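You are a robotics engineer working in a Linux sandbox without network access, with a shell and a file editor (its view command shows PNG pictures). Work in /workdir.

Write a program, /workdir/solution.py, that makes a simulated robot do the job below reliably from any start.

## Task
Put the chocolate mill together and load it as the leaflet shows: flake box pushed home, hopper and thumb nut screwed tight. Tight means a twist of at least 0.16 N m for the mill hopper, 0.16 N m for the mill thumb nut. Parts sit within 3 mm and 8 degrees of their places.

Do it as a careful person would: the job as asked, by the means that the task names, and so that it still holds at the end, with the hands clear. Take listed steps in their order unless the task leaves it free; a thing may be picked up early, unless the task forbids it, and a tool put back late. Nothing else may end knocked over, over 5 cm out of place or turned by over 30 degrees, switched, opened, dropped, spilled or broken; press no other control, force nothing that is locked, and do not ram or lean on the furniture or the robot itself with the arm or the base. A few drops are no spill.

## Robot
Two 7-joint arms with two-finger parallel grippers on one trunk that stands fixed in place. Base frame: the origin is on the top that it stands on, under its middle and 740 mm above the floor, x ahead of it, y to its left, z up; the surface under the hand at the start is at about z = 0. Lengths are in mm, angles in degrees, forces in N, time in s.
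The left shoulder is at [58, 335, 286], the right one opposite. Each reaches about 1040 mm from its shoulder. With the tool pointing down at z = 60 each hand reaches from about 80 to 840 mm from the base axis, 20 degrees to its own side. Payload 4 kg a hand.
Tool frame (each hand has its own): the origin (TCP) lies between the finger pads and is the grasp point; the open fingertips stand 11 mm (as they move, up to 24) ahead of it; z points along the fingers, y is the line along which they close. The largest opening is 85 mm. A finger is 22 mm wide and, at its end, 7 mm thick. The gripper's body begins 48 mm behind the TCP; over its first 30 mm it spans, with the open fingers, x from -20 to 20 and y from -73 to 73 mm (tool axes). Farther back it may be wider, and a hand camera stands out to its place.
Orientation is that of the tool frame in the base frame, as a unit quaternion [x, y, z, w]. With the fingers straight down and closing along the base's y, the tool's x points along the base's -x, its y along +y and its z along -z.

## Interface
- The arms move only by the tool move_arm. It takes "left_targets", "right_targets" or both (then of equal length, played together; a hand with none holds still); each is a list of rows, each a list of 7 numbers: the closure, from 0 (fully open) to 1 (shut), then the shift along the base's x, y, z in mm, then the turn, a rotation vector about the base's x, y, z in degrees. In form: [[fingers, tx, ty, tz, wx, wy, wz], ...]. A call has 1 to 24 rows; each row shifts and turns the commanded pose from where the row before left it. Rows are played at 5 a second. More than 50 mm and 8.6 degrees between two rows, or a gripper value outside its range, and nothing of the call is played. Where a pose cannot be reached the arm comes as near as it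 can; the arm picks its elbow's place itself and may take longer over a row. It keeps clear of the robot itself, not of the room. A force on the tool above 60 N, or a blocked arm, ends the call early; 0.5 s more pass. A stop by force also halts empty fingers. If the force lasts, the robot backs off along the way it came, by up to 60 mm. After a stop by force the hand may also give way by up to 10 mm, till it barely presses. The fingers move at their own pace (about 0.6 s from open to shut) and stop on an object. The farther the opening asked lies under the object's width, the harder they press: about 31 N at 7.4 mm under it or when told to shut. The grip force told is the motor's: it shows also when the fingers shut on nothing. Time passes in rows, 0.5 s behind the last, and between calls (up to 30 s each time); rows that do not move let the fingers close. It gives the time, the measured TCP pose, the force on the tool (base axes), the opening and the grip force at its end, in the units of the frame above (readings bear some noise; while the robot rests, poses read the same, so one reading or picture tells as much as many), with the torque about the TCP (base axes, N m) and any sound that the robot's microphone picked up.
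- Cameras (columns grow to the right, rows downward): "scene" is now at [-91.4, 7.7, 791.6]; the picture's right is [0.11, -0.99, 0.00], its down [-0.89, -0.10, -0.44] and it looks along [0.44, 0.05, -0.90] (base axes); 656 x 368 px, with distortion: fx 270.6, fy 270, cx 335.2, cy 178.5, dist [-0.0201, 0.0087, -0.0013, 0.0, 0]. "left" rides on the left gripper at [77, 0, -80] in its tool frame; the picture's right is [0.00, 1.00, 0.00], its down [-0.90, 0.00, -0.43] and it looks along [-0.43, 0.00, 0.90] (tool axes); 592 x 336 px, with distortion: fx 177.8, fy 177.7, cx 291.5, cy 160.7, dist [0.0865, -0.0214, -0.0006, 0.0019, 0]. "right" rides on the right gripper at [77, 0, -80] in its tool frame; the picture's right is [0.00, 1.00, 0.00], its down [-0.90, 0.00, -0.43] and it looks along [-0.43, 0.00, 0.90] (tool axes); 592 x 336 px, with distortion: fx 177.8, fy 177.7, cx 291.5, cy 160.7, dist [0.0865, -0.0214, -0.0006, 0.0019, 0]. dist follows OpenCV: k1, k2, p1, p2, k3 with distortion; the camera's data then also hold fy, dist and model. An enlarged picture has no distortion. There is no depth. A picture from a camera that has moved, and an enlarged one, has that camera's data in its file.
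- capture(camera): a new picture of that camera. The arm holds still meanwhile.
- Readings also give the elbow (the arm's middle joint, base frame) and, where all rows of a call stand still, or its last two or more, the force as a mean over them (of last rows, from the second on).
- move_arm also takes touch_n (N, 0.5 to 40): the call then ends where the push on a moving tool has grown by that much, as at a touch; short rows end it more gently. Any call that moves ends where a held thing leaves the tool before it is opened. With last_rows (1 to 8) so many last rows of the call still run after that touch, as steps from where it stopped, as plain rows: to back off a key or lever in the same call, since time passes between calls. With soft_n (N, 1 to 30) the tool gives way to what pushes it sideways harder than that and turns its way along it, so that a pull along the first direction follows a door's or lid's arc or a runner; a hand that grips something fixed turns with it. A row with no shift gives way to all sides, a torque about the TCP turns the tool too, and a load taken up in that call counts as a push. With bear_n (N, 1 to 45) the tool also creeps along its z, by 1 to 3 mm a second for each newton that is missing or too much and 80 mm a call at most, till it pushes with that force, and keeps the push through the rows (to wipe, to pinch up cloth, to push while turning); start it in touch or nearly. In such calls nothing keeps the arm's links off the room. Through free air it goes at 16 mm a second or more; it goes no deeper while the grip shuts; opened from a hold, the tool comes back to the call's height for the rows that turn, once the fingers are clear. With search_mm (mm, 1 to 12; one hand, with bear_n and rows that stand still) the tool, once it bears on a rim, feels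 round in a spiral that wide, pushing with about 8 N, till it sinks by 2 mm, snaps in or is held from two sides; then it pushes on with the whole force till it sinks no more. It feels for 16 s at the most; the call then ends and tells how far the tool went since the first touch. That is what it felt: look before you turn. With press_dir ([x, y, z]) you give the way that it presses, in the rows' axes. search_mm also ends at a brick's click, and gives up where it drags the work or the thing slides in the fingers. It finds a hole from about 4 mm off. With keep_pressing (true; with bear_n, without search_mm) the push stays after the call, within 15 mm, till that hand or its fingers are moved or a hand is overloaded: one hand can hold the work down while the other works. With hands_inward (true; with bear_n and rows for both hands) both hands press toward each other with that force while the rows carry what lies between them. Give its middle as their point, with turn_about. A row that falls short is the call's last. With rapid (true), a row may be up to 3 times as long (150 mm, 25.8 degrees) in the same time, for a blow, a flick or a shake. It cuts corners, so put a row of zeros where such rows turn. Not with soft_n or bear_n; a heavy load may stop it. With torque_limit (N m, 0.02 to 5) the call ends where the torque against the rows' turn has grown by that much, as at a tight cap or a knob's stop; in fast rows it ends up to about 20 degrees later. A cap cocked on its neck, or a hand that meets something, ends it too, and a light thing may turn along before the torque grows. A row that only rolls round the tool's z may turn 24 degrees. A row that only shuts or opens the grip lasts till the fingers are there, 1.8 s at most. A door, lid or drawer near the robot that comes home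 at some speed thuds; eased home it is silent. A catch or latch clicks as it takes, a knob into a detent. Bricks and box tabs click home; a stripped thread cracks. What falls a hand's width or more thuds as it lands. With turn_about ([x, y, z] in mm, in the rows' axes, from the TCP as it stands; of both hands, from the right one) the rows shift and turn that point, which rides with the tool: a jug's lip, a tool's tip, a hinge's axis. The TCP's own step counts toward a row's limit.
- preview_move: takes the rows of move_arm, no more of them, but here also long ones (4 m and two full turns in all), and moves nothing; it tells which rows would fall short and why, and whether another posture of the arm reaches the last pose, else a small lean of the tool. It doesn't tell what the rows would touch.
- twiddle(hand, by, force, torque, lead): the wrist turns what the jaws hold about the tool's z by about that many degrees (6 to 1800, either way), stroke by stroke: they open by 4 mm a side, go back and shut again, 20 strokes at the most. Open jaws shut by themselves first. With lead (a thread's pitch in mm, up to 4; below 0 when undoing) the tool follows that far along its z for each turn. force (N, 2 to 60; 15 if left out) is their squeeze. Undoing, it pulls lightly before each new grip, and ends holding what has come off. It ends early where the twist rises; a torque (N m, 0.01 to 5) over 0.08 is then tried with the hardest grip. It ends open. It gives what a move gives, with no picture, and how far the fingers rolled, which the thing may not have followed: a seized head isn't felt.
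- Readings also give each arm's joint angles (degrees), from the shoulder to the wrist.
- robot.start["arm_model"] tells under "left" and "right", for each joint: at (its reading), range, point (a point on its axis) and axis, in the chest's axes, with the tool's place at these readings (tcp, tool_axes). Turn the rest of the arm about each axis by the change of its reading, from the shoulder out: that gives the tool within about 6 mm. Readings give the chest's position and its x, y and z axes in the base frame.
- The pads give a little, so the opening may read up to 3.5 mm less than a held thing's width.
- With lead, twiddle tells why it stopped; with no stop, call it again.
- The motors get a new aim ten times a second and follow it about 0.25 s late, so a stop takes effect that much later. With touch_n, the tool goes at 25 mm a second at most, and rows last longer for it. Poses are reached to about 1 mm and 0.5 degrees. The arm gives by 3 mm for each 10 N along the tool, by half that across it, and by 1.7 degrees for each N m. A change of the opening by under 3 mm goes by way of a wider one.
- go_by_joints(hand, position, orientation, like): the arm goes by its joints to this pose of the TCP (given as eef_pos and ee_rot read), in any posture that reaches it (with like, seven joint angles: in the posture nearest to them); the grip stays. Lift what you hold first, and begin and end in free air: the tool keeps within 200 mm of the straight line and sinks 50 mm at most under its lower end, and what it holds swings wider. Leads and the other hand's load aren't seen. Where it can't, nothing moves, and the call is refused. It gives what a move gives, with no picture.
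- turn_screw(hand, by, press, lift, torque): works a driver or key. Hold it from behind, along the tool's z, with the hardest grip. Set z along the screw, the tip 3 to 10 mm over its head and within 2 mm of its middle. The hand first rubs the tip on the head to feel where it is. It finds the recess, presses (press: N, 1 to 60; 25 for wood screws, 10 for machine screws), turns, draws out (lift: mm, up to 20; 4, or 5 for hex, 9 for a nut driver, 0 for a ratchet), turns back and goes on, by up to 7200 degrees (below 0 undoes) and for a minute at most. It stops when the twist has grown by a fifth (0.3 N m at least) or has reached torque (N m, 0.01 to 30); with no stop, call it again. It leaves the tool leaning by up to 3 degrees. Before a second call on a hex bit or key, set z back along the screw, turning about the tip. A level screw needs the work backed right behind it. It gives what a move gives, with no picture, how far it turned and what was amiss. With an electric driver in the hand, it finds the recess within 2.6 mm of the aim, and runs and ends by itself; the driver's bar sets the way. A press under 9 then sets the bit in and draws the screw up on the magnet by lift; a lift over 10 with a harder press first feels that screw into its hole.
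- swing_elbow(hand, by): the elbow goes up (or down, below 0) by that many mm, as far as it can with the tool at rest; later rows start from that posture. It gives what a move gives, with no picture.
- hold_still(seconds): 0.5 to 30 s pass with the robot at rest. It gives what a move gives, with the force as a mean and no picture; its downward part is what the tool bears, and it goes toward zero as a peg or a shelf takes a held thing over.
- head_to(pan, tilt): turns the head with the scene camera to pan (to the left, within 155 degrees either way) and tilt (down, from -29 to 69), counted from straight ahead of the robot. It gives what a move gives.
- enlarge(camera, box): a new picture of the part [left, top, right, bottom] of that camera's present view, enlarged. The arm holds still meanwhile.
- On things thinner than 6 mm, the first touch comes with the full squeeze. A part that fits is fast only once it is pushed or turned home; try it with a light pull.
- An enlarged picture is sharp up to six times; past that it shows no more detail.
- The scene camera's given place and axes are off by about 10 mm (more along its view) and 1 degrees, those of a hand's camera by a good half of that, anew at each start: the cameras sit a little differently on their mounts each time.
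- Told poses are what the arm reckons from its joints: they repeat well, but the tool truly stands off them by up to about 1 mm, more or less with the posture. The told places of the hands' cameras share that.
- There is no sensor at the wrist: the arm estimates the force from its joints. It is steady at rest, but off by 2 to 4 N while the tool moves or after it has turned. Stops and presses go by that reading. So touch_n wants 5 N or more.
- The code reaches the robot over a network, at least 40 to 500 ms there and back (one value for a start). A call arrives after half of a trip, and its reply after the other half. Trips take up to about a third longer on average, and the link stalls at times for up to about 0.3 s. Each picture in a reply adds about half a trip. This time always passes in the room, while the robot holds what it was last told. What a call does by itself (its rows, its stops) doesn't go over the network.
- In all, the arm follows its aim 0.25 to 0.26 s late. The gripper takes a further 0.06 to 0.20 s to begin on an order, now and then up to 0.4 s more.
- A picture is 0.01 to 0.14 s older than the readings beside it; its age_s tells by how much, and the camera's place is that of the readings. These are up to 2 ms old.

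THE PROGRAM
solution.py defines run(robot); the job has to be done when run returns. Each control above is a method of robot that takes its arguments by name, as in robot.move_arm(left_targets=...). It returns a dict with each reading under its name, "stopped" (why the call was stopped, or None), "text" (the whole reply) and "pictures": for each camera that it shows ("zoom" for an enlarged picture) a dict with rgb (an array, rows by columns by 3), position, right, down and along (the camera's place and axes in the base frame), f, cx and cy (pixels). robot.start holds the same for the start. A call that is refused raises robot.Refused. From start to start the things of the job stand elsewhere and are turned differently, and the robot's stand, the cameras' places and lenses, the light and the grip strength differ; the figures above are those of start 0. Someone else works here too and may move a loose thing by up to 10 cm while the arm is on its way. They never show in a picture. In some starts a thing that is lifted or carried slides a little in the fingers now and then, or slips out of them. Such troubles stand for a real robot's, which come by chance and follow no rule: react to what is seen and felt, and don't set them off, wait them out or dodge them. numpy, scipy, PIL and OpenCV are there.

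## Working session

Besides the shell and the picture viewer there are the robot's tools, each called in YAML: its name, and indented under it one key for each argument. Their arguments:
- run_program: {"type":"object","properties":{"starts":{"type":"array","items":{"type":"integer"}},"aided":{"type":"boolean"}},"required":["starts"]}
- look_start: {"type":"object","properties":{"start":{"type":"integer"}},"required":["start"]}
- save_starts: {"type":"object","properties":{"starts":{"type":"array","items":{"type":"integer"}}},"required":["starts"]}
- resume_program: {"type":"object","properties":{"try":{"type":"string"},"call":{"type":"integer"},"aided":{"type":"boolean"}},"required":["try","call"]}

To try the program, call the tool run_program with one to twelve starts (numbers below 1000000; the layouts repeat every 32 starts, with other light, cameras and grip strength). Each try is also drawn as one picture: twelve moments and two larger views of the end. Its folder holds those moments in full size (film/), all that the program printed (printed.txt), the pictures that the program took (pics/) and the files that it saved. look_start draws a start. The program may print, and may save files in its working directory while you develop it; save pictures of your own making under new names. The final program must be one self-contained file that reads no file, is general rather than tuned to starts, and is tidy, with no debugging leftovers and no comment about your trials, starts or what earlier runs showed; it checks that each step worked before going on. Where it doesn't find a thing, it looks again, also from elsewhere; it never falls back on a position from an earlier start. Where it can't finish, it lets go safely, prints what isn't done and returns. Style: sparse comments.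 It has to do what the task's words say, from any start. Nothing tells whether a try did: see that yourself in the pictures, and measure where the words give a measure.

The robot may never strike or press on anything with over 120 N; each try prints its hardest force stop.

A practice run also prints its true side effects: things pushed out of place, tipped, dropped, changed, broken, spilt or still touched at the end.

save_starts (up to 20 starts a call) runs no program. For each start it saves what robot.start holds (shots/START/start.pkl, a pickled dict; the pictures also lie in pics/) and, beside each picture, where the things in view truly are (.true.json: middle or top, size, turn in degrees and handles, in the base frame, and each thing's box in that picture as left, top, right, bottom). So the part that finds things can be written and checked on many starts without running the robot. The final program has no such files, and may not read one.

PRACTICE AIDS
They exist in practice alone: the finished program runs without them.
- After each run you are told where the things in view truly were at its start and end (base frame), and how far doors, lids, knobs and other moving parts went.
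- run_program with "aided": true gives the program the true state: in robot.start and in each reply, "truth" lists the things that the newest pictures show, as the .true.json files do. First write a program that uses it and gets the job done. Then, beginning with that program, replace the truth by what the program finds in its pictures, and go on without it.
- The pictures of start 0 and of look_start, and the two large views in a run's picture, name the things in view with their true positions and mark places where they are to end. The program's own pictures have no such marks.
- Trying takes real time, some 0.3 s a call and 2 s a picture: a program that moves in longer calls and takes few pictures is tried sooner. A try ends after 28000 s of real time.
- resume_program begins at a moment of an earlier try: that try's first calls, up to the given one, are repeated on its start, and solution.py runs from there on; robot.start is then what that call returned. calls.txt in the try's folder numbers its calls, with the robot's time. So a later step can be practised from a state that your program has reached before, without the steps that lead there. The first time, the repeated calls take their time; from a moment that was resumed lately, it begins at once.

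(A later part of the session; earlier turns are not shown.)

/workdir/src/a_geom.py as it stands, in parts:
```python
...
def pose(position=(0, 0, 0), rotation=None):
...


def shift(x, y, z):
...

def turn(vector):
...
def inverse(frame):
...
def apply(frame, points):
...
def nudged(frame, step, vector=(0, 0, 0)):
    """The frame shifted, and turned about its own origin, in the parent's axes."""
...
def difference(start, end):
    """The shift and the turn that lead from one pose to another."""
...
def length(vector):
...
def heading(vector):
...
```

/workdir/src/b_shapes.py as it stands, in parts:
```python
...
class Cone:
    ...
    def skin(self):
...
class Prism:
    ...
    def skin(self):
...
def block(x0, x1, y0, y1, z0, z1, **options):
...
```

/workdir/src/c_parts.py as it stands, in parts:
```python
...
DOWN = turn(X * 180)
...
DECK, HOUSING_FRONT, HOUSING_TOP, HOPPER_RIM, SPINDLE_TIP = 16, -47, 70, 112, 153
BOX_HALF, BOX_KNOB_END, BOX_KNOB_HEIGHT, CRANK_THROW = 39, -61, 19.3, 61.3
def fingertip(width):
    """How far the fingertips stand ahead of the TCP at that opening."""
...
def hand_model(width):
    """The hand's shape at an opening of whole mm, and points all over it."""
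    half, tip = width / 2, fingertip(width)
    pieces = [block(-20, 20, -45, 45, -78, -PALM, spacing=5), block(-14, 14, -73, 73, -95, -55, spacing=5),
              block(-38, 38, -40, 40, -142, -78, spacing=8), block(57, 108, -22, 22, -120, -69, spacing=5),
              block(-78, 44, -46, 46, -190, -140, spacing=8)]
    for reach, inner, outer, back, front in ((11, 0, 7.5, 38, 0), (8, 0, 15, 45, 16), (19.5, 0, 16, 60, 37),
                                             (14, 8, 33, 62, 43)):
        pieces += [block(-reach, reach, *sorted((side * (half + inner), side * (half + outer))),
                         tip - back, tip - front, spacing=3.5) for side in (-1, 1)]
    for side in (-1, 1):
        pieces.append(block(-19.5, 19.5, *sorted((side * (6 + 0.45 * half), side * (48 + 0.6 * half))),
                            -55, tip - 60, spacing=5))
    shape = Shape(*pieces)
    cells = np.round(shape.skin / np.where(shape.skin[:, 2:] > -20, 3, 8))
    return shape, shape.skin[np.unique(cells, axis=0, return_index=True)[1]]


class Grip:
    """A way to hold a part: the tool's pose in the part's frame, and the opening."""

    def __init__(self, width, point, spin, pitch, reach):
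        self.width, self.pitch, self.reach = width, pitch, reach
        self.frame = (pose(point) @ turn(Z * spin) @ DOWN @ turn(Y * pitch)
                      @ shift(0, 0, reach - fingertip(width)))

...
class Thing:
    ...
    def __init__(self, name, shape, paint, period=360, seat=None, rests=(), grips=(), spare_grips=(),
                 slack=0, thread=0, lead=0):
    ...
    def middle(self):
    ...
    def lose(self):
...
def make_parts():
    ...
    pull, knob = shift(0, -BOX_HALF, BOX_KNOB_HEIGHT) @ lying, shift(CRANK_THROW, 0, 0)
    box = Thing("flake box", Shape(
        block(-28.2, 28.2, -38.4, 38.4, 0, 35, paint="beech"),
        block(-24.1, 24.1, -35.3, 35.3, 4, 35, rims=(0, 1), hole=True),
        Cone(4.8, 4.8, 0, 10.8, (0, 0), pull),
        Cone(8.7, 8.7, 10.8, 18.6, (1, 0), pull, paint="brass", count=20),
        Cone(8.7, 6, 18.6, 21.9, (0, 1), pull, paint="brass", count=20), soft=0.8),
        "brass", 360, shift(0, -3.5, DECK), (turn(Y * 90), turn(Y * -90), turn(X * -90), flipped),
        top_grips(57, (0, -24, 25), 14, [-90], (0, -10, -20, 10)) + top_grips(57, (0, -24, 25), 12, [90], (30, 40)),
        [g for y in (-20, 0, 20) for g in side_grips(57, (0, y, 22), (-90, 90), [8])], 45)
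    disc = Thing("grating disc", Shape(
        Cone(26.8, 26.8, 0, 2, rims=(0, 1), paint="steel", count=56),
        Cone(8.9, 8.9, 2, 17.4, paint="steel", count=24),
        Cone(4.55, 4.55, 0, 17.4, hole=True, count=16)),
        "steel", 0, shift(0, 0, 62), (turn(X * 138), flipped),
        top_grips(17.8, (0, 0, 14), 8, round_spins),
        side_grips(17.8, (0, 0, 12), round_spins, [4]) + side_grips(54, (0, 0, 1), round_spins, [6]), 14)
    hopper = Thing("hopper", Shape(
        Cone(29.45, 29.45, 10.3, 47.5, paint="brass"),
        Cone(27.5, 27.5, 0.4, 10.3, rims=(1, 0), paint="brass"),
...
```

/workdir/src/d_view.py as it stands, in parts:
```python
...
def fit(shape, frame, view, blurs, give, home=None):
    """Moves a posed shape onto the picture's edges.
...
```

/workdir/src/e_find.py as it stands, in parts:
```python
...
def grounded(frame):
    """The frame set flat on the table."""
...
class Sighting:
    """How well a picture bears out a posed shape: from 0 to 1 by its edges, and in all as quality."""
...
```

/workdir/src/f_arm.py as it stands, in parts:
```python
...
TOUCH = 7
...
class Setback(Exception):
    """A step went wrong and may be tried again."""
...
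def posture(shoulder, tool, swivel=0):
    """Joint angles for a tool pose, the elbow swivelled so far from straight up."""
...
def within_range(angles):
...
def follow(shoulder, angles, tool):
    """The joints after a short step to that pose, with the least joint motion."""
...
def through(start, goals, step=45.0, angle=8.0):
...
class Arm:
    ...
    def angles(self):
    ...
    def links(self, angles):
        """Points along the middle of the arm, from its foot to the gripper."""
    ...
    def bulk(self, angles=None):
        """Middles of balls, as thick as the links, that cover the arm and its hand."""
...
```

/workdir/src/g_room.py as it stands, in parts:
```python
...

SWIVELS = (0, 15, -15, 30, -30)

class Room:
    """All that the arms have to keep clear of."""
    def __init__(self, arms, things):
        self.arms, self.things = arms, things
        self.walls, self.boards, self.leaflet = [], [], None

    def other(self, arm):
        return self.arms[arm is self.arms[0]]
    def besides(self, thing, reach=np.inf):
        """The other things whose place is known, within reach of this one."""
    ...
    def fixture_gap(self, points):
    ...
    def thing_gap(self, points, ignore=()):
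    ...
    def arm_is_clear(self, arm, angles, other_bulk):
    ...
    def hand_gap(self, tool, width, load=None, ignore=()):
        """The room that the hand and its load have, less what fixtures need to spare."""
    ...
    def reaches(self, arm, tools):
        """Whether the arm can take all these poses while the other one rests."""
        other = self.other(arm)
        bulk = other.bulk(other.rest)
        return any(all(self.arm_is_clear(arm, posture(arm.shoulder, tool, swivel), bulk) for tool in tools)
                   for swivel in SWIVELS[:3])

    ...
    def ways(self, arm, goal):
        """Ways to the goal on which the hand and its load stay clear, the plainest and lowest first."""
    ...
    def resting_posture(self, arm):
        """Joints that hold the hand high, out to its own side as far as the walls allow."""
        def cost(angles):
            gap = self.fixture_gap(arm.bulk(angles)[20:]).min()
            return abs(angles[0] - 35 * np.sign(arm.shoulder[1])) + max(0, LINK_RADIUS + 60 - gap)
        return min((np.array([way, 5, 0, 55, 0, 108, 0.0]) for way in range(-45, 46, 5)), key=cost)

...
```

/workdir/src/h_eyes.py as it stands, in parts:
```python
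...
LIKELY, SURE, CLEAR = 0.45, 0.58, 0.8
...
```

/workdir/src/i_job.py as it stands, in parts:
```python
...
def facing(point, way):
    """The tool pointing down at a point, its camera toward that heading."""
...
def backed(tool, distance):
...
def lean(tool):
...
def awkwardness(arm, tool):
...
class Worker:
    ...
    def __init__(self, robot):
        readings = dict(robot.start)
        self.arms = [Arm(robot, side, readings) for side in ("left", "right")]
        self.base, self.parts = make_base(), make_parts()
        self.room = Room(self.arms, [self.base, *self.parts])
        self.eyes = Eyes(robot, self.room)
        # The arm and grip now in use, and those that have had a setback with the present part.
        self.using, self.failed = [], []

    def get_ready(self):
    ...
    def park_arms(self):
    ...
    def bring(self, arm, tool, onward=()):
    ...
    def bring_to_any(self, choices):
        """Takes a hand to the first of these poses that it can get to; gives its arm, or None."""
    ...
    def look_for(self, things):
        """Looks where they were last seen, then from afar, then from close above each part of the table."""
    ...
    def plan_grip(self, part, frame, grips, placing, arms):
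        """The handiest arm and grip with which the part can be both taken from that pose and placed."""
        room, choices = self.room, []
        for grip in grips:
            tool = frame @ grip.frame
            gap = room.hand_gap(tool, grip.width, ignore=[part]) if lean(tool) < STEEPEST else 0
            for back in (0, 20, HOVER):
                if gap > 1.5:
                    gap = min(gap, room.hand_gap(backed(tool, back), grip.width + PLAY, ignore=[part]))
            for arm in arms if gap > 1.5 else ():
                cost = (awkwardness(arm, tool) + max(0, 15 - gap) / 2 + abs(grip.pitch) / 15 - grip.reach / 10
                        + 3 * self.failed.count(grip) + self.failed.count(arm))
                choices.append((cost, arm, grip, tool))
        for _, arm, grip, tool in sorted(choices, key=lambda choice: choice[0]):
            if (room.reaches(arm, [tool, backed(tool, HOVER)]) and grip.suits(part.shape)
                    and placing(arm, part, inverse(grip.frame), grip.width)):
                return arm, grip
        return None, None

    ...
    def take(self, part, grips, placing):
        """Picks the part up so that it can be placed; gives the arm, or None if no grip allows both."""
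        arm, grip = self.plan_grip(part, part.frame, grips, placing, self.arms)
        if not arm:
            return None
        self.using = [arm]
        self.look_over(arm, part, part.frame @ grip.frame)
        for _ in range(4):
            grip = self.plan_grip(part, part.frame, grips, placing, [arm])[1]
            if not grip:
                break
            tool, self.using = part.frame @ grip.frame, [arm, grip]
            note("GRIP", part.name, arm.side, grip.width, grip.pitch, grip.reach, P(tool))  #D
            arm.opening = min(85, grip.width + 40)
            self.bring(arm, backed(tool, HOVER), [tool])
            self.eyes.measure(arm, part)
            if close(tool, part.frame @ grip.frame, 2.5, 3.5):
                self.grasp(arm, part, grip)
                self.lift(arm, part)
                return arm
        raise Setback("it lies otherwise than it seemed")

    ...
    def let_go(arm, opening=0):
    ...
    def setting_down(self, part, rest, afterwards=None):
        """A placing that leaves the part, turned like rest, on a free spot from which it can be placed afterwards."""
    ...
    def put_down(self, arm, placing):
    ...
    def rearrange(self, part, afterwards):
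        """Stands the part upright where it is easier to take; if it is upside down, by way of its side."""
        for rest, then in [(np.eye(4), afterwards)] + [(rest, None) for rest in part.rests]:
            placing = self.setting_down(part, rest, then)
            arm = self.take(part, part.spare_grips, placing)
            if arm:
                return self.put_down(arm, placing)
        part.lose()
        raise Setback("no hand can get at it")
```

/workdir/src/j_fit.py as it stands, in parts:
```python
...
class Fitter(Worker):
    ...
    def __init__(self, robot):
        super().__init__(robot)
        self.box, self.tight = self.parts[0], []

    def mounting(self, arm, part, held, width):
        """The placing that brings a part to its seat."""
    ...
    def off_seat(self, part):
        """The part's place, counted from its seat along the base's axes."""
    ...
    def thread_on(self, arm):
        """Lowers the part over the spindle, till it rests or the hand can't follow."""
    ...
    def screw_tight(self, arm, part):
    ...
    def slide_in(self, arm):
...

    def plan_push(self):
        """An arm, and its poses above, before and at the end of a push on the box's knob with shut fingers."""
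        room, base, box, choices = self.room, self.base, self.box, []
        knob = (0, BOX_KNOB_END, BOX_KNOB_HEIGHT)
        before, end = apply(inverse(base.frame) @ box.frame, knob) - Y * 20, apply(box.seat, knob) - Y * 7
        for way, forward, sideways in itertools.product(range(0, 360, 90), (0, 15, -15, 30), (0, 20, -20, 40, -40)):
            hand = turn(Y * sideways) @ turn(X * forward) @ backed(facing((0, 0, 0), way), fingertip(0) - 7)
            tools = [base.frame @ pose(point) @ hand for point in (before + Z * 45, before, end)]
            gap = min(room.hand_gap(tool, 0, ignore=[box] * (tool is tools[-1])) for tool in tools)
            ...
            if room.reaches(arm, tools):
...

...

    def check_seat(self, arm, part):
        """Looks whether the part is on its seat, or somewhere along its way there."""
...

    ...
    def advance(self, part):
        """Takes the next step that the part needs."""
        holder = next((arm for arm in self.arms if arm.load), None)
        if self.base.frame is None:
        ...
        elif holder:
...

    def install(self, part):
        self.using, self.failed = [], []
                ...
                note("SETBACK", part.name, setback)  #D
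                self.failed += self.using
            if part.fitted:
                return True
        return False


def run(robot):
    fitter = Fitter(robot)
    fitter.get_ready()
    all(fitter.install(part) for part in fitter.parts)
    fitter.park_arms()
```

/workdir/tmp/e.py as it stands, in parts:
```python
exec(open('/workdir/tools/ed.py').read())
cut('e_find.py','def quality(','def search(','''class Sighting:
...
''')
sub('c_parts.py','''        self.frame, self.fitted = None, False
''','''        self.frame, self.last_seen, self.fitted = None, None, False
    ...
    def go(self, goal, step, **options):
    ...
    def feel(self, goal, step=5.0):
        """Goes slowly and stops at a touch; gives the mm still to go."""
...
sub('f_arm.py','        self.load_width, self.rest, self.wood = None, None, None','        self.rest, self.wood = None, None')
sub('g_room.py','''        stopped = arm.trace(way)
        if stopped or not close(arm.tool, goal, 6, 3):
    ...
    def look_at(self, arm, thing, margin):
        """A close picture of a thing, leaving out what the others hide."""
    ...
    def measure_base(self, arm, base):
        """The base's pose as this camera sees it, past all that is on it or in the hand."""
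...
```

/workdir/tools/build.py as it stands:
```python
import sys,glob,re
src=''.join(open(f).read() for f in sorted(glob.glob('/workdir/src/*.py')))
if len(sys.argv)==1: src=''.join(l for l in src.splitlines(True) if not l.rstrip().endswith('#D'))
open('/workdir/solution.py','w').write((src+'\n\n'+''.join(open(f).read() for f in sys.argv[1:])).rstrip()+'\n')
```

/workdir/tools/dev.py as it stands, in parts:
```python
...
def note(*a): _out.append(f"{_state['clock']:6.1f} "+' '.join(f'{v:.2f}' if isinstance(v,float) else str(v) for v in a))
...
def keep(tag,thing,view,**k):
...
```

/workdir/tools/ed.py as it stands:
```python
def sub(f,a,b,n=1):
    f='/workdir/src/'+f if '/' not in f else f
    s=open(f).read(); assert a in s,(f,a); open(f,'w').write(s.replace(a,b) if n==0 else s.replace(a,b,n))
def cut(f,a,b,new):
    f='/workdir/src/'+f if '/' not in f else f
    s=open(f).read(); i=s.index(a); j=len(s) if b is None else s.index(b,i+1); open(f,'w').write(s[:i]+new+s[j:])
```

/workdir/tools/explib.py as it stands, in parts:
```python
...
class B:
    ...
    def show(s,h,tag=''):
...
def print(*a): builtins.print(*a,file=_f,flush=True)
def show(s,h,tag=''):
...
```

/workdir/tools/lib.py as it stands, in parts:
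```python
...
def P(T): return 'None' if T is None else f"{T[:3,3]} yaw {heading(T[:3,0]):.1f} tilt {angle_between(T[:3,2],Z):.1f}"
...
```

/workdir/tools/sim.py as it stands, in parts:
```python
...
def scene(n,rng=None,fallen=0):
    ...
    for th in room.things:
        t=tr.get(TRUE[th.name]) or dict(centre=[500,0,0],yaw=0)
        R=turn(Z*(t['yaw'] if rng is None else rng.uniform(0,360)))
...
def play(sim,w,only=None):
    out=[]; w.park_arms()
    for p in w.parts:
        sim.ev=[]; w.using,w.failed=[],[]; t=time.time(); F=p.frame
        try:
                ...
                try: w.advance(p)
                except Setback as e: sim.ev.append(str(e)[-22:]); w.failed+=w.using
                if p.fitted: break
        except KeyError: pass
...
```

```bash
cd /workdir && sed -i "s/dict(centre=\[500,0,0\],yaw=0)/truth_at(load('006_start7'))[TRUE[th.name]]/" tools/sim.py && cat > tmp/t2.py <<'EOF'
exec(open('/workdir/tools/sim.py').read())
def why(room,arm,q,bulk):
    l=arm.links(q)[12:]
    return f"range {within_range(q)} fix {room.fixture_gap(l).min()-70:.0f} other {cdist(l,bulk).min()-116:.0f} self {cdist(l[-12:],arm.links(q)[:12]).min()-106:.0f} q {q.round()}"
old=Room.route
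def route(s,arm,goal,onward=()):
    try: return old(s,arm,goal,onward)
    except NoWay:
        print('NOWAY',arm.side,bool(arm.load),P(arm.tool),arm.angles.round(),'->',P(goal),posture(arm.shoulder,goal).round())
        ws=list(s.ways(arm,goal)); print('  ways',len(ws)); bulk=s.other(arm).bulk()
        for way in ws[:1]+ws[-1:]:
            q=arm.angles; way=way+through(goal,onward)
            for i,f in enumerate(way):
                q=follow(arm.shoulder,q,f)
                if not s.arm_is_clear(arm,q,bulk): print('   ',i,len(way),why(s,arm,q,bulk)); break
        raise
Room.route=route
for n,p in ((2,'press plate'),(4,'crank'),(10,'hopper')):
    sim,w=scene(n); print(n,play(sim,w,p))
sim,w=scene(9); print(P(w.base.frame))
EOF
export OMP_NUM_THREADS=1; python3 tmp/t2.py | awk '!s[$0]++'
```

```text
NOWAY left False [365.79 544.12 559.36] yaw 35.0 tilt 168.0 [ 17.   5.  22.  55.  -3. 108.   2.] -> [ 180.   -180.    182.28] yaw -90.0 tilt 180.0 [-77.  35.   0.  81.  -0.  64.  13.]
  ways 25
    15 23 range True fix 111 other -12 self 396 q [-38.  27. -12.  74.   6.  77.   5.]
    15 29 range True fix 112 other -15 self 435 q [-41.  24. -12.  50.   5. 103.  10.]
NOWAY left False [365.79 544.12 559.36] yaw 35.0 tilt 168.0 [ 17.   5.  22.  55.  -3. 108.   2.] -> [ 180.   -130.    182.28] yaw -90.0 tilt 180.0 [-75.  29.   0.  92.  -0.  59.  15.]
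    15 21 range True fix 112 other -31 self 363 q [-40.  24. -16.  83.   7.  71.   5.]
    15 28 range True fix 107 other -5 self 406 q [-39.  19. -16.  59.   5. 100.  10.]
NOWAY left True [ 180.  -180.   139.9] yaw -90.0 tilt 180.0 [-62.  40. -24.  84.  18.  60.  -1.] -> [291.91 147.43 230.1 ] yaw -35.0 tilt 180.0 [-38.   4.  -0. 118.   0.  58.  -3.]
  ways 22
    5 13 range True fix 83 other -3 self 332 q [-48.  24. -22.  91.   9.  67.  -1.]
    5 46 range True fix 44 other -24 self 446 q [-65.  32. -27.  48.  14. 103.   5.]
NOWAY left True [ 180.  -180.   139.9] yaw 0.0 tilt 180.0 [-76.  38.  -1.  84.   1.  58. -78.] -> [291.91 147.43 230.1 ] yaw -35.0 tilt 180.0 [-38.   4.  -0. 118.   0.  58.  -3.]
    5 13 range True fix 54 other -3 self 332 q [-61.  23.  -3.  91.   1.  67. -52.]
    5 53 range True fix 16 other -24 self 446 q [-76.  31.  -2.  48.   1. 101. -77.]
2 ['press plate: stage, arm finds no clear wayx3, stage, arm finds no clear way, FAIL [  49.  -175.     7.8] yaw -128.0 tilt 0.0, 29s']
NOWAY right False [  74.07 -126.9   171.39] yaw 56.0 tilt 180.0 [ 76.  -2.  10. 138.   1.  44.  29.] -> [156.21 -38.91  76.37] yaw 11.0 tilt 180.0 [ 72.  24.   0. 131.  -0.  25.  61.]
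  ways 0
4 ['crank: arm finds no clear way']
NOWAY left True [208.32 468.27 113.44] yaw 44.0 tilt 165.0 [ 38.  18.   7. 133.  -3.  44.   3.] -> [ 381.59 -220.92  113.44] yaw -30.0 tilt 165.0 [-57.  70.  -0.  24.  -7. 100. -27.]
10 ['hopper: stage, arm finds no clear way']
[ 218.5 -204.     0. ] yaw -90.0 tilt 0.0
```

```bash
cd /workdir && python3 - <<'EOF'
exec(open('/workdir/tools/ed.py').read())
sub('g_room.py','[way, 5, 0, 55, 0, 108, 0.0]','[way, -8, 0, 48, 0, 104, 0.0]')
EOF
cat > tmp/t3.py <<'EOF'
exec(open('/workdir/tools/sim.py').read())
for n in range(16):
    sim,w=scene(n); print(n,w.base.frame[:2,3].round(),round(heading(-w.base.frame[:3,1])),end='; ')
print()
sim,w=scene(9); room,base,box=w.room,w.base,w.box
for g in box.grips: print(g.pitch,[bool(w.mounting(a,box,inverse(g.frame),57)) for a in w.arms])
box.frame=base.frame@shift(0,-45,0)@box.seat
knob = (0, BOX_KNOB_END, BOX_KNOB_HEIGHT)
before, end = apply(inverse(base.frame) @ box.frame, knob) - Y * 20, apply(box.seat, knob) - Y * 7
for way, forward, sideways in itertools.product(range(0, 360, 90), (-30,-15,0, 15, 30,45), (0, 20, -20, 40, -40,55,-55)):
    hand = turn(Y * sideways) @ turn(X * forward) @ backed(facing((0, 0, 0), way), fingertip(0) - 7)
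    tools = [base.frame @ pose(point) @ hand for point in (before + Z * 45, before, end)]
    gaps=[round(float(room.hand_gap(tool, 0, ignore=[box] * (tool is tools[-1])))) for tool in tools]
    r=[[int(room.reaches(a,[t])) for t in tools] for a in w.arms]
    if min(gaps)>-3 and np.sum(r)>0: print(way,forward,sideways,gaps,r)
EOF
python3 tmp/t3.py
```

```text
0 [219.  -4.] -48; 1 [242. -27.] -144; 2 [292. 147.] -125; 3 [341. -66.] 99; 4 [210. 174.] -94; 5 [262. -35.] 148; 6 [428. -60.] 159; 7 [ 234. -217.] 108; 8 [ 235. -149.] 62; 9 [ 218. -204.] -180; 10 [225. 152.] 168; 11 [222. 177.] -13; 12 [345. 229.] -93; 13 [219. -23.] -99; 14 [263. -87.] -105; 15 [288. -94.] -89; 
0 [True, False]
-10 [False, False]
-20 [False, False]
10 [True, False]
30 [False, False]
40 [False, False]
90 0 -20 [19, 9, 5] [[0, 0, 1], [0, 0, 1]]
90 30 -20 [26, 7, 7] [[0, 0, 0], [1, 1, 0]]
90 45 -20 [25, 7, 6] [[0, 0, 0], [1, 1, 0]]
180 -30 -55 [11, -1, -1] [[1, 1, 1], [1, 1, 1]]
180 -15 -55 [8, -1, -1] [[0, 0, 1], [0, 0, 1]]
180 30 -20 [13, 10, 8] [[0, 0, 0], [1, 1, 0]]
180 45 -20 [19, 9, 7] [[0, 0, 0], [1, 1, 0]]
270 0 -20 [27, 9, 5] [[0, 0, 1], [0, 0, 1]]
270 0 -40 [7, 7, 5] [[0, 0, 1], [0, 0, 1]]
270 30 -20 [24, 7, 7] [[0, 0, 0], [1, 1, 0]]
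270 45 -20 [23, 7, 6] [[0, 0, 0], [1, 1, 0]]
```

```bash
cd /workdir && python3 - <<'EOF'
exec(open('/workdir/tools/ed.py').read())
sub('c_parts.py','''    def __init__(self, width, point, spin, pitch, reach):
        self.width, self.pitch, self.reach = width, pitch, reach
        self.frame = (pose(point) @ turn(Z * spin) @ DOWN @ turn(Y * pitch)
''','''    def __init__(self, width, point, spin, pitch, reach, roll=0, drawback=0):
        self.width, self.drawback = width, drawback + abs(pitch) / 15 - reach / 10
        self.frame = (pose(point) @ turn(Z * spin) @ DOWN @ turn(X * roll) @ turn(Y * pitch)
''')
sub('c_parts.py','''12, [90], (30, 40)),
''','''12, [90], (30, 40))
        + [Grip(17.4, (0, -54, BOX_KNOB_HEIGHT), spin, pitch, 7, roll, 6)
           for spin in (-90, 90) for pitch in (0, 12, -12) for roll in range(-60, 61, 15)],
''')
sub('i_job.py',' + abs(grip.pitch) / 15 - grip.reach / 10',' + grip.drawback')
sub('i_job.py','grip.pitch, grip.reach,','grip.drawback,')
sub('g_room.py','SWIVELS = (0, 15, -15, 30, -30)','SWIVELS = (0, 15, -15, 30, -30, 45, -45)')
sub('g_room.py','for swivel in SWIVELS[:3])','for swivel in SWIVELS if abs(swivel) <= self.elbow_play)')
sub('g_room.py','''self.leaflet = [], [], None
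''','''self.leaflet = [], [], None
        self.elbow_play = 15
''')
sub('j_fit.py','''        holder = next(''','''        self.room.elbow_play = 30 if self.setbacks else 15
        holder = next(''')
sub('j_fit.py','self.using, self.failed = [], []','self.using, self.failed, self.setbacks = [], [], 0')
sub('j_fit.py','''                self.failed += self.using
''','''                self.failed += self.using
                self.setbacks += 1
''')
sub('i_job.py','''        part.lose()
        raise Setback("no hand''','''        raise Setback("no hand''')
sub('/workdir/tools/sim.py','w.using,w.failed=[],[];','w.using,w.failed,w.setbacks=[],[],0;')
sub('/workdir/tools/sim.py','w.failed+=w.using','w.failed+=w.using; w.setbacks+=1')
sub('/workdir/tools/sim.py',"                if p.fitted: break","                if p.fitted or sum('get at' in e for e in sim.ev)>1: break")
EOF
cat > tmp/t.py <<'EOF'
exec(open('/workdir/tools/sim.py').read())
for n in (0,9,10,1,4,7,13,8,5,14)[int(sys.argv[1])::2]:
  for d in (135,160,180,200,225):
    sim,w=scene(n); c=w.base.middle; w.base.frame=grounded(pose(c)@turn(Z*(d+90))@pose(-w.base.shape.middle)); print(n,c[:2].round(),d,play(sim,w,'flake box'),sim.gbj,flush=True)
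EOF
export OMP_NUM_THREADS=1; time (timeout 560 python3 tmp/t.py 0 >tmp/o0 & timeout 560 python3 tmp/t.py 1 >tmp/o1; wait); cat tmp/o0 tmp/o1 | cut -c1-150
```

```text
0 [234. -21.] 135 [] 1
0 [234. -21.] 160 [] 0
0 [234. -21.] 180 [] 0
0 [234. -21.] 200 [] 0
0 [234. -21.] 225 [] 0
10 [203. 157.] 135 ['flake box: nd can get at its knob, stage, nd can get at its knob, FAIL [227.81 300.18   0.  ] yaw 84.0 tilt 0.0'] 1
10 [203. 157.] 160 [] 1
10 [203. 157.] 180 [] 1
10 [203. 157.] 200 [] 1
10 [203. 157.] 225 [] 0
4 [208. 152.] 135 ['flake box: nd can get at its knob, stage, arm finds no clear wayx2, stage, nd can get at its knob, FAIL [362.   227.75   0.  ] yaw
4 [208. 152.] 160 [] 1
4 [208. 152.] 180 [] 1
4 [208. 152.] 200 [] 0
4 [208. 152.] 225 [] 0
13 [215. -45.] 135 [] 0
13 [215. -45.] 160 ['flake box: stagex6, FAIL [526.33 299.29   0.  ] yaw -56.0 tilt 0.0, 180s'] 1
13 [215. -45.] 180 ['flake box: stagex6, FAIL [526.33 299.29   0.  ] yaw -56.0 tilt 0.0, 172s'] 1
13 [215. -45.] 200 [] 0
13 [215. -45.] 225 [] 0
5 [243. -23.] 135 [] 0
5 [243. -23.] 160 [] 0
5 [243. -23.] 180 [] 0
5 [243. -23.] 200 [] 0
5 [243. -23.] 225 [] 0
9 [ 196. -204.] 135 [] 1
9 [ 196. -204.] 160 [] 1
9 [ 196. -204.] 180 ['flake box: nd can get at its knobx2, FAIL [130.36 -66.66   0.  ] yaw 109.0 tilt 0.0'] 1
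9 [ 196. -204.] 200 ['flake box: stage, arm finds no clear way, stage, arm finds no clear wayx2, stage, arm finds no clear way, stage, FAIL [130.36 -6
9 [ 196. -204.] 225 ['flake box: stage, arm finds no clear way, stage, arm finds no clear wayx2, stage, arm finds no clear way, stage, FAIL [130.36 -6
1 [224. -40.] 135 [] 1
1 [224. -40.] 160 ['flake box: arm finds no clear way, no hand can get at itx2, FAIL [317.64 262.6    8.  ] yaw 113.0 tilt 0.0'] 2
1 [224. -40.] 180 ['flake box: stagex6, FAIL [317.64 262.6    8.  ] yaw 113.0 tilt 0.0, 72s'] 1
1 [224. -40.] 200 ['flake box: arm finds no clear way'] 0
1 [224. -40.] 225 [] 0
7 [ 227. -196.] 135 ['flake box: arm finds no clear way'] 2
7 [ 227. -196.] 160 [] 1
7 [ 227. -196.] 180 [] 2
7 [ 227. -196.] 200 ['flake box: stage, nd can get at its knob'] 2
7 [ 227. -196.] 225 ['flake box: no hand can get at itx2, FAIL [198.19 -33.82   0.  ] yaw -84.0 tilt 0.0, 66s'] 1
8 [ 246. -129.] 135 [] 0
8 [ 246. -129.] 160 [] 1
8 [ 246. -129.] 180 [] 0
8 [ 246. -129.] 200 [] 0
8 [ 246. -129.] 225 [] 0
14 [ 257. -109.] 135 [] 2
14 [ 257. -109.] 160 [] 2
14 [ 257. -109.] 180 [] 1
14 [ 257. -109.] 200 [] 1
14 [ 257. -109.] 225 [] 1
real	7m58.216s
user	14m38.143s
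sys	0m0.588s
```

```bash
cd /workdir && cat >> tools/sim.py <<'EOF'
def why(room,arm,q,bulk):
    l=arm.links(q)[12:]
    return f"range {within_range(q)} fix {room.fixture_gap(l).min()-70:.0f} other {cdist(l,bulk).min()-116:.0f} self {cdist(l[-12:],arm.links(q)[:12]).min()-106:.0f} q {q.round()}"
EOF
cat > tmp/t3.py <<'EOF'
exec(open('/workdir/tools/sim.py').read())
sim,w=scene(9); room,base,box=w.room,w.base,w.box; w.park_arms(); room.elbow_play=30
try: w.advance(box)
except Setback as e: print(e, w.using[0].side, w.using[1].width, P(w.using[0].tool))
print([(t.name,t.middle.round().tolist()) for t in room.besides(box,200)], [a.shoulder for a in w.arms])
knob = (0, BOX_KNOB_END, BOX_KNOB_HEIGHT)
before, end = apply(inverse(base.frame) @ box.frame, knob) - Y * 20, apply(box.seat, knob) - Y * 7
for way, forward, sideways in [(270,0,0),(270,0,-20)]:
    hand = turn(Y * sideways) @ turn(X * forward) @ backed(facing((0, 0, 0), way), fingertip(0) - 7)
    tools = [base.frame @ pose(point) @ hand for point in (before, end)]
    for t in tools:
        print(P(t),room.hand_gap(t,0,ignore=[box]))
        for s in (0,15,-15,30,-30): print('  ',s,why(room,w.arms[0],posture(w.arms[0].shoulder,t,s),w.arms[1].bulk(w.arms[1].rest)))
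EOF
python3 tmp/t3.py
```

```text
Traceback (most recent call last):
  File "/workdir/tmp/t3.py", line 3, in <module>
    try: w.advance(box)
         ~~~~~~~~~^^^^^
  File "/workdir/src/j_fit.py", line 138, in advance
    self.room.elbow_play = 30 if self.setbacks else 15
                                 ^^^^^^^^^^^^^
AttributeError: 'Fitter' object has no attribute 'setbacks'
```

```bash
cd /workdir && sed -i 's/        self.box, self.tight = self.parts\[0\], \[\]/        self.box, self.tight, self.setbacks = self.parts[0], [], 0/' src/j_fit.py && python3 tmp/t3.py
```

```text
no hand can get at its knob left 57 [ 146.   -204.    100.25] yaw -180.0 tilt 180.0
[('base', [196.0, -204.0, 76.0]), ('crank', [166.0, -318.0, 29.0])] [array([ 60. , 330. , 285.7]), array([  60. , -330. ,  285.7])]
[  89.   -204.     53.44] yaw 180.0 tilt 180.0 -4.918242491714807
   0 range True fix -25 other 10 self 374 q [-87.  46.   0.  87.   0.  47.  93.]
   15 range True fix -83 other 10 self 374 q [-99.  48.  20.  87. -20.  49. 109.]
   -15 range True fix 12 other 10 self 374 q [-75.  48. -20.  87.  20.  49.  78.]
   30 range True fix -96 other 10 self 374 q [-108.   52.   39.   87.  -37.   55.  122.]
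   -30 range True fix 26 other 10 self 374 q [-65.  52. -39.  87.  37.  55.  65.]
[ 147.   -204.     52.74] yaw 180.0 tilt 180.0 5.0
   0 range True fix -2 other 37 self 380 q [-81.  47.  -0.  85.   0.  48.  99.]
   15 range True fix -52 other 37 self 380 q [-92.  48.  20.  85. -20.  50. 114.]
   -15 range True fix 34 other 37 self 380 q [-69.  48. -20.  85.  20.  50.  84.]
   30 range True fix -102 other 37 self 380 q [-102.   53.   39.   85.  -37.   55.  127.]
   -30 range True fix 65 other 37 self 380 q [-60.  53. -39.  85.  37.  55.  71.]
[  89.   -198.04   52.39] yaw 180.0 tilt 160.0 13.500000042908042
   0 range True fix -22 other 73 self 274 q [-86.  39.  -0. 111.  -7.  11. 101.]
   15 range True fix -78 other 73 self 274 q [-102.   41.   23.  111.  -59.   19.  148.]
   -15 range True fix -11 other 73 self 274 q [-70.  41. -23. 111.  53.  17.  45.]
   30 range True fix -101 other 73 self 274 q [-114.   46.   43.  111.  -76.   32.  160.]
   -30 range True fix -11 other 73 self 274 q [-58.  46. -43. 111.  74.  29.  29.]
[ 147.   -198.04   51.69] yaw 180.0 tilt 160.0 5.0
   0 range True fix 8 other 90 self 280 q [-78.  39.   0. 109. -19.  12. 119.]
   15 range True fix -53 other 90 self 280 q [-94.  41.  23. 109. -60.  22. 156.]
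   -15 range True fix 34 other 90 self 280 q [-63.  41. -23. 109.  43.  16.  62.]
   30 range True fix -87 other 90 self 280 q [-106.   47.   43.  109.  -76.   34.  167.]
   -30 range True fix 34 other 90 self 280 q [-51.  47. -43. 109.  69.  27.  41.]
```

```bash
cd /workdir && python3 - <<'EOF'
exec(open('/workdir/tools/ed.py').read())
sub('c_parts.py','''    half, tip = width / 2, fingertip(width)
''','''    half, tip, knuckles = width / 2, fingertip(width), 65 + width / 10
''')
sub('c_parts.py','block(-14, 14, -73, 73, -95, -55, spacing=5)','block(-14, 14, -knuckles, knuckles, -95, -55, spacing=5)')
cut('j_fit.py','    def plan_push(','    def check_seat(','''    def plan_push(self, start, end, pushed):
        """An arm and its poses to push with shut fingers between two points of the base's frame, or None."""
        room, choices = self.room, []
        for way, forward, sideways in itertools.product(range(0, 360, 30), (0, -15, 20), (0, 20, -20, 40, -40)):
            hand = turn(Y * sideways) @ turn(X * forward) @ facing((0, 0, 0), way)
            hand = hand @ shift(*-np.sign(hand[1, :2].round(1)) * (11, 7.5), 7 - fingertip(0))
            tools = [self.base.frame @ pose(point) @ hand for point in (start + (0, -8, 45), start - Y * 8, end)]
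            choices += [(awkwardness(arm, tools[1]) + 2 * (way % 90 > 0) + 2 * (arm not in self.using)
                         + 2 * self.failed.count(arm), arm, tools) for arm in self.arms]
        for _, arm, tools in sorted(choices, key=lambda choice: choice[0]):
            if room.reaches(arm, tools) and all(room.hand_gap(tool, 0, ignore=[pushed] * (tool is tools[-1])) > 3
                                                for tool in tools):
                return arm, tools
        return None

    def plan_knob_push(self, placed):
        knob = (0, BOX_KNOB_END, BOX_KNOB_HEIGHT)
        return self.plan_push(apply(placed, knob), apply(self.box.seat, knob), self.box)

    def push(self, plan, force):
        if not plan:
            raise Setback("no hand can get there to push")
        arm, (above, before, end) = plan
        inward, arm.opening, self.using = self.base.frame[:3, 1], 0, [arm]
        self.bring(arm, above, [before, end])
        if arm.feel(before) < 3:
            if not arm.go(nudged(end, inward * -6), 5, touch_n=force):
                arm.go(nudged(end, inward * 5), 1.5, touch_n=force)
            arm.go(nudged(arm.tool, inward * -8), 10)
        arm.go(nudged(arm.tool, Z * 45), 15)
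        return arm

    def make_room(self):
        """Eases the base back a little if its drawer faces the robot too closely for a hand."""
        box, base = self.box, self.base
        self.room.elbow_play = 30
        if self.plan_knob_push(shift(0, -box.slack, 0) @ box.seat) and any(
                self.mounting(arm, box, inverse(grip.frame), grip.width)
                for grip in box.grips if lean(grip.frame) < 41 for arm in self.arms):
            return
        lintel, rear = np.array([0, HOUSING_FRONT, HOUSING_TOP - 10.0]), base.shape.skin[base.shape.skin[:, 1] > 20]
        for distance in (35, 20):
            goal = base.frame @ shift(0, distance + 5, 0)
            if self.room.thing_gap(apply(goal, rear), [base]) > 3:
                arm = self.push(self.plan_push(lintel, lintel + Y * distance, base), 30)
                base.frame = goal
                return

''')
sub('/workdir/tools/sim.py','    out=[]; w.park_arms()\n','''    out=[]; w.park_arms(); B=w.base.frame
    try:
        if only in (None,'flake box'): w.make_room()
    except Setback as e: out.append('ROOM '+str(e))
    if B is not w.base.frame: out.append('made room')
''')
EOF
cat > tmp/t.py <<'EOF'
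exec(open('/workdir/tools/sim.py').read())
for n,d in [(0,180),(10,135),(4,135),(13,160),(13,180),(9,180),(9,200),(9,225),(1,160),(1,180),(1,200),(7,135),(7,200),(7,225),(5,148),(10,168)][int(sys.argv[1])::2]:
    sim,w=scene(n); c=w.base.middle; w.base.frame=grounded(pose(c)@turn(Z*(d+90))@pose(-w.base.shape.middle))
    o=w.slide_in
    def si(arm): sim.ev.append(f'{arm.side} w{arm.width} lean{lean(inverse(arm.held)):.0f}'); o(arm)
    w.slide_in=si
    print(n,c[:2].round(),d,play(sim,w,'flake box'),sim.gbj,flush=True)
EOF
export OMP_NUM_THREADS=1; time (timeout 560 python3 tmp/t.py 0 >tmp/o0 & timeout 560 python3 tmp/t.py 1 >tmp/o1; wait); cat tmp/o0 tmp/o1 | cut -c1-190
```

```text
Traceback (most recent call last):
  File "/workdir/tmp/t.py", line 7, in <module>
    print(n,c[:2].round(),d,play(sim,w,'flake box'),sim.gbj,flush=True)
                            ~~~~^^^^^^^^^^^^^^^^^^^
  File "<string>", line 62, in play
  File "/workdir/src/j_fit.py", line 170, in advance
    self.fit_part(arm, part)
    ~~~~~~~~~~~~~^^^^^^^^^^^
  File "/workdir/src/j_fit.py", line 149, in fit_part
    arm = self.push_home()
          ^^^^^^^^^^^^^^
AttributeError: 'Fitter' object has no attribute 'push_home'
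Traceback (most recent call last):
  File "/workdir/tmp/t.py", line 7, in <module>
    print(n,c[:2].round(),d,play(sim,w,'flake box'),sim.gbj,flush=True)
                            ~~~~^^^^^^^^^^^^^^^^^^^
  File "<string>", line 62, in play
  File "/workdir/src/j_fit.py", line 170, in advance
    self.fit_part(arm, part)
    ~~~~~~~~~~~~~^^^^^^^^^^^
  File "/workdir/src/j_fit.py", line 149, in fit_part
    arm = self.push_home()
          ^^^^^^^^^^^^^^
AttributeError: 'Fitter' object has no attribute 'push_home'

real	0m4.102s
user	0m7.308s
sys	0m0.172s
```

```bash
cd /workdir && python3 - <<'EOF'
exec(open('/workdir/tools/ed.py').read())
cut('j_fit.py','    def check_seat(','    def install(','''    def look_down(self, arm, part, roll=0):
        """Takes a hand above the base, to where its camera sees the part's seat; gives its arm."""
        base = self.base
        if part is self.box:
            way, rolls = heading(-base.frame[:3, 1]), (0, 45, -45, 90, -90)
            points = [(0, -50, 200), (0, -100, 200), (0, -20, 200), (70, -90, 240), (-70, -90, 240)]
        else:
            way, rolls = heading(arm.tool[:3, 0]), (0, 45, -45, 90, -90, 180)
            points = [(0, 0, SPINDLE_TIP + 65)]
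        return self.bring_to_any((hand, facing(apply(base.frame, point), way + roll + more))
                                 for hand in (arm, self.room.other(arm)) for point in points for more in rolls
                                 if part is not self.box or point[1] - 77 * np.cos(np.radians(roll + more)) < -85)

    def check_seat(self, arm, part):
        """Looks whether the part is on its seat, or has stuck on its way there."""
        base, shape = self.base, part.shape
        outward, travel = (-Y, 70) if part is self.box else (Z, SPINDLE_TIP - part.seat[2, 3])
        for roll in (0, 60):
            arm = self.look_down(arm, part, roll) or arm
            self.eyes.measure_base(arm, base)
            part.frame = base.frame @ part.seat
            view, best = self.eyes.look_at(arm, part, 15), None
            for distance in np.arange(0, travel + 5, 5):
                start = base.frame @ pose(outward * distance) @ part.seat
                found = Sighting(shape, fit(shape, start, view, (2, 1.2, 0.7, 0.4), (*1 + 2 * abs(outward), 1, 1, 8)), view)
                best = max(best or found, found, key=lambda sighting: sighting.edges)
            note("SEAT", part.name, difference(part.seat, inverse(base.frame) @ best.frame), best.edges); keep("seat", part, view, found=best.frame, others={t.name: t.frame for t in self.room.besides(part, 220)})  #D
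            if best.edges > LIKELY:
                part.frame = best.frame
                part.fitted = bool(length(self.off_seat(part)) < 2.5 and (not part.thread or part in self.tight))
                return
        part.frame = None
        raise Setback("it is not on its seat")

    def push_home(self):
        arm = self.push(self.plan_knob_push(inverse(self.base.frame) @ self.box.frame), TOUCH)
        self.box.frame = self.base.frame @ self.box.seat
        self.check_seat(arm, self.box)

    def fit_part(self, arm, part):
        if part is self.box:
            self.slide_in(arm)
            self.let_go(arm)
            return self.push_home()
        self.thread_on(arm)
        part.seat = pose(part.seat[:3, 3]) @ turn(Z * heading((inverse(self.base.frame) @ part.frame)[:3, 0]))
        if part.thread:
            self.screw_tight(arm, part)
        self.let_go(arm)
        part.frame = self.base.frame @ part.seat
        self.check_seat(arm, part)

    def advance(self, part):
        """Takes the next step that the part needs."""
        self.room.elbow_play = 30 if self.setbacks else 15
        holder = next((arm for arm in self.arms if arm.load), None)
        if self.base.frame is None:
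            self.look_for([self.base])
        elif holder and self.failed.count(self.using[-1]) < 3 and self.mounting(holder, part, holder.held, holder.width):
            self.fit_part(holder, part)
        elif holder:
            self.put_down(holder, self.setting_down(part, np.eye(4)))
        elif part.frame is None:
            self.look_for([part])
        elif part is self.box and (np.abs(self.off_seat(part)) < (4, 75, 4)).all():
            self.push_home()
        elif arm := self.take(part, part.grips, self.mounting):
            self.fit_part(arm, part)
        else:
            self.rearrange(part, self.mounting)

''')
sub('j_fit.py','''                base.frame = goal
                return
''','''                base.frame = base.frame @ shift(0, distance, 0)
                return self.eyes.measure_base(self.look_down(arm, base) or arm, base)
''')
sub('j_fit.py','''    fitter.get_ready()
''','''    fitter.get_ready()
    fitter.make_room()
''')
EOF
export OMP_NUM_THREADS=1; time (timeout 560 python3 tmp/t.py 0 >tmp/o0 & timeout 560 python3 tmp/t.py 1 >tmp/o1; wait); cat tmp/o0 tmp/o1 | cut -c1-190; python3 tools/build.py tools/dev.py
```

```text
0 [234. -21.] 180 ['flake box: left w17.4 lean12'] 0
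4 [208. 152.] 135 ['made room', 'flake box: right w57.0 lean0'] 1
13 [215. -45.] 180 ['made room', 'flake box: left w17.4 lean12'] 3
9 [ 196. -204.] 200 ['made room', 'flake box: stage, arm finds no clear way, stage, arm finds no clear way, stage, arm finds no clear wayx2, FAIL [130.36 -66.66   0.  ] yaw 109.0 tilt 0.0, 5
1 [224. -40.] 160 ['flake box: left w17.4 lean12'] 4
1 [224. -40.] 200 ['flake box: left w57.0 lean0'] 0
7 [ 227. -196.] 200 ['flake box: stage, left w17.4 lean15,  can get there to push'] 2
5 [243. -23.] 148 ['flake box: left w57.0 lean0'] 1
10 [203. 157.] 135 ['made room', 'flake box: right w57.0 lean10'] 1
13 [215. -45.] 160 ['flake box: stagex6, FAIL [526.33 299.29   0.  ] yaw -56.0 tilt 0.0, 155s'] 1
9 [ 196. -204.] 180 ['flake box: left w57.0 lean0'] 1
9 [ 196. -204.] 225 ['made room', 'flake box: left w17.4 lean12,  can get there to pushx6, FAIL [130.36 -66.66   0.  ] yaw 109.0 tilt 0.0'] 2
1 [224. -40.] 180 ['flake box: stagex6, FAIL [317.64 262.6    8.  ] yaw 113.0 tilt 0.0, 75s'] 1
7 [ 227. -196.] 135 ['flake box: left w17.4 lean12'] 1
7 [ 227. -196.] 225 ['flake box: no hand can get at itx2, FAIL [198.19 -33.82   0.  ] yaw -84.0 tilt 0.0, 69s'] 1
10 [203. 157.] 168 ['flake box: right w57.0 lean0'] 1
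real	5m23.952s
user	6m40.489s
sys	0m0.392s
```

```bash
cd /workdir && python3 - <<'EOF'
exec(open('/workdir/tools/ed.py').read())
sub('j_fit.py','        self.room.elbow_play = 30\n','')
sub('j_fit.py','if lean(grip.frame) < 41 for','if grip.drawback < 4 for')
sub('j_fit.py','for distance in (35, 20):','for distance in (38, 22):')
EOF
python3 tools/build.py tools/dev.py
cat > tools/show.sh <<'EOF'
#!/bin/bash
# show.sh RUN PATTERN : notes of all starts of a run
for d in /workdir/runs/$1*; do echo "== $(basename $d)"; grep -E "$2" $d/out.txt | sed 's/ J \[[^]]*\]//; s/  */ /g; s/stopped in row \([0-9]*\) ([a-z ]*): /stop \1 /; s/the force on the tool changed.*/touch/' | cut -c1-${3:-150}; done
EOF
chmod +x tools/show.sh
```

```text
(no output)
```

run_program:
  starts: [8,12,9,3]
  aided: true

```text
start 8: the program ran to its end; ended at 738 s after 295 calls; force stops 0; side effects: none; picture: runs/010_start8/film.png
truly, at the start (base frame, mm): chocolate mill base middle [246.0, -129.0, 77.0], turned 152.0 degrees; mill flake box middle [406.0, -110.0, 18.0], turned -1.0 degrees; grating disc middle [201.0, 167.0, 9.0], turned 68.0 degrees; white chocolate wheel middle [297.0, -385.0, 21.0], turned -12.0 degrees; mill press plate middle [539.0, -435.0, 26.0], turned -114.0 degrees; mill crank middle [439.0, -460.0, 30.0], turned -100.0 degrees; mill hopper middle [455.0, 347.0, 24.0], turned -71.0 degrees; mill thumb nut middle [230.0, -308.0, 8.0], turned 49.0 degrees; chocolate mill leaflet middle [627.0, -116.0, 133.0], turned -92.0 degrees; marble crank board middle [379.0, -376.0, 4.0], turned -86.0 degrees; marble disc board middle [368.0, 171.0, 4.0], turned -90.0 degrees
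truly, at the end (base frame, mm): chocolate mill base middle [246.0, -129.0, 77.0], turned 152.0 degrees; mill flake box middle [242.0, -136.0, 34.0], turned 151.0 degrees; grating disc middle [236.0, -148.0, 71.0], turned 34.0 degrees; white chocolate wheel middle [236.0, -149.0, 77.0], turned -139.0 degrees; mill press plate middle [236.0, -149.0, 116.0], turned -28.0 degrees; mill crank middle [209.0, -135.0, 151.0], turned 152.0 degrees; mill hopper middle [236.0, -149.0, 88.0], turned -142.0 degrees; mill thumb nut middle [236.0, -149.0, 151.0], turned 53.0 degrees
chocolate wheel: it lies otherwise than it seemed
press plate: the fingers missed it
press plate: it lies otherwise than it seemed
real 939 cpu 49 began 22:58:08

start 12: the program ran to its end; ended at 627 s after 436 calls; force stops 0; side effects: none; picture: runs/010_start12/film.png
truly, at the start (base frame, mm): chocolate mill base middle [344.0, 207.0, 77.0], turned -3.0 degrees; mill flake box middle [346.0, 449.0, 26.0], turned 60.0 degrees; grating disc middle [191.0, 124.0, 9.0], turned 78.0 degrees; white chocolate wheel middle [149.0, 18.0, 13.0], turned 161.0 degrees; mill press plate middle [218.0, -195.0, 34.0], turned -116.0 degrees; mill crank middle [378.0, -218.0, 30.0], turned 122.0 degrees; mill hopper middle [274.0, 601.0, 24.0], turned 55.0 degrees; mill thumb nut middle [291.0, -126.0, 16.0], turned -8.0 degrees; chocolate mill leaflet middle [562.0, 108.0, 133.0], turned -90.0 degrees; marble crank board middle [309.0, -150.0, 4.0], turned -112.0 degrees; marble disc board middle [256.0, 437.0, 4.0], turned -77.0 degrees
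truly, at the end (base frame, mm): chocolate mill base middle [344.0, 207.0, 77.0], turned -3.0 degrees; mill flake box middle [343.0, 216.0, 34.0], turned -3.0 degrees; grating disc middle [345.0, 230.0, 71.0], turned 70.0 degrees; white chocolate wheel middle [344.0, 230.0, 77.0], turned 166.0 degrees; mill press plate middle [345.0, 229.0, 116.0], turned -4.0 degrees; mill crank middle [377.0, 227.0, 149.0], turned -3.0 degrees; mill hopper middle [345.0, 230.0, 88.0], turned -4.0 degrees; mill thumb nut middle [291.0, -126.0, 16.0], turned -8.0 degrees
real 835 cpu 60 began 22:58:08

start 9: the program ran to its end; ended at 719 s after 310 calls; force stops 0; side effects: none; picture: runs/010_start9/film.png
truly, at the start (base frame, mm): chocolate mill base middle [196.0, -204.0, 77.0], turned -90.0 degrees; mill flake box middle [141.0, -63.0, 18.0], turned 109.0 degrees; grating disc middle [234.0, 49.0, 17.0], turned 169.0 degrees; white chocolate wheel middle [262.0, -565.0, 13.0], turned -30.0 degrees; mill press plate middle [71.0, -561.0, 26.0], turned 1.0 degrees; mill crank middle [166.0, -318.0, 30.0], turned -17.0 degrees; mill hopper middle [331.0, 162.0, 30.0], turned -11.0 degrees; mill thumb nut middle [312.0, -464.0, 16.0], turned 18.0 degrees; chocolate mill leaflet middle [454.0, -269.0, 133.0], turned -89.0 degrees; marble crank board middle [218.0, -414.0, 4.0], turned -90.0 degrees
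truly, at the end (base frame, mm): chocolate mill base middle [238.0, -204.0, 77.0], turned -90.0 degrees; mill flake box middle [247.0, -205.0, 34.0], turned -90.0 degrees; grating disc middle [261.0, -204.0, 71.0], turned 142.0 degrees; white chocolate wheel middle [260.0, -204.0, 77.0], turned 43.0 degrees; mill press plate middle [261.0, -204.0, 116.0], turned -90.0 degrees; mill crank middle [261.0, -234.0, 151.0], turned -91.0 degrees; mill hopper middle [261.0, -204.0, 88.0], turned -70.0 degrees; mill thumb nut middle [261.0, -204.0, 151.0], turned 102.0 degrees
grating disc: it slipped out of the fingers
crank: it slipped out of the fingers
crank: it slipped out of the fingers
real 984 cpu 57 began 22:58:08

start 3: the program ran to its end; ended at 622 s after 425 calls; force stops 0; side effects: none; picture: runs/010_start3/film.png
truly, at the start (base frame, mm): chocolate mill base middle [337.0, -44.0, 77.0], turned -171.0 degrees; mill flake box middle [499.0, 251.0, 23.0], turned -34.0 degrees; grating disc middle [407.0, 139.0, 17.0], turned 138.0 degrees; white chocolate wheel middle [300.0, -342.0, 21.0], turned 161.0 degrees; mill press plate middle [487.0, -417.0, 26.0], turned 92.0 degrees; mill crank middle [456.0, -249.0, 22.0], turned -87.0 degrees; mill hopper middle [348.0, 297.0, 32.0], turned 79.0 degrees; mill thumb nut middle [348.0, -214.0, 8.0], turned -9.0 degrees; marble disc board middle [358.0, 208.0, 4.0], turned -104.0 degrees; chocolate mill leaflet middle [618.0, -90.0, 133.0], turned -85.0 degrees; marble crank board middle [296.0, -366.0, 4.0], turned -103.0 degrees
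truly, at the end (base frame, mm): chocolate mill base middle [337.0, -44.0, 77.0], turned -171.0 degrees; mill flake box middle [338.0, -53.0, 34.0], turned -171.0 degrees; grating disc middle [341.0, -67.0, 71.0], turned 108.0 degrees; white chocolate wheel middle [342.0, -67.0, 77.0], turned -172.0 degrees; mill press plate middle [340.0, -66.0, 116.0], turned 8.0 degrees; mill crank middle [308.0, -71.0, 149.0], turned -172.0 degrees; mill hopper middle [341.0, -67.0, 88.0], turned 28.0 degrees; mill thumb nut middle [348.0, -214.0, 8.0], turned -9.0 degrees
chocolate wheel: the left hand fell short of its goal
press plate: it slipped out of the fingers
press plate: it is no longer where it was
crank: it slipped out of the fingers
real 844 cpu 67 began 22:58:08
```

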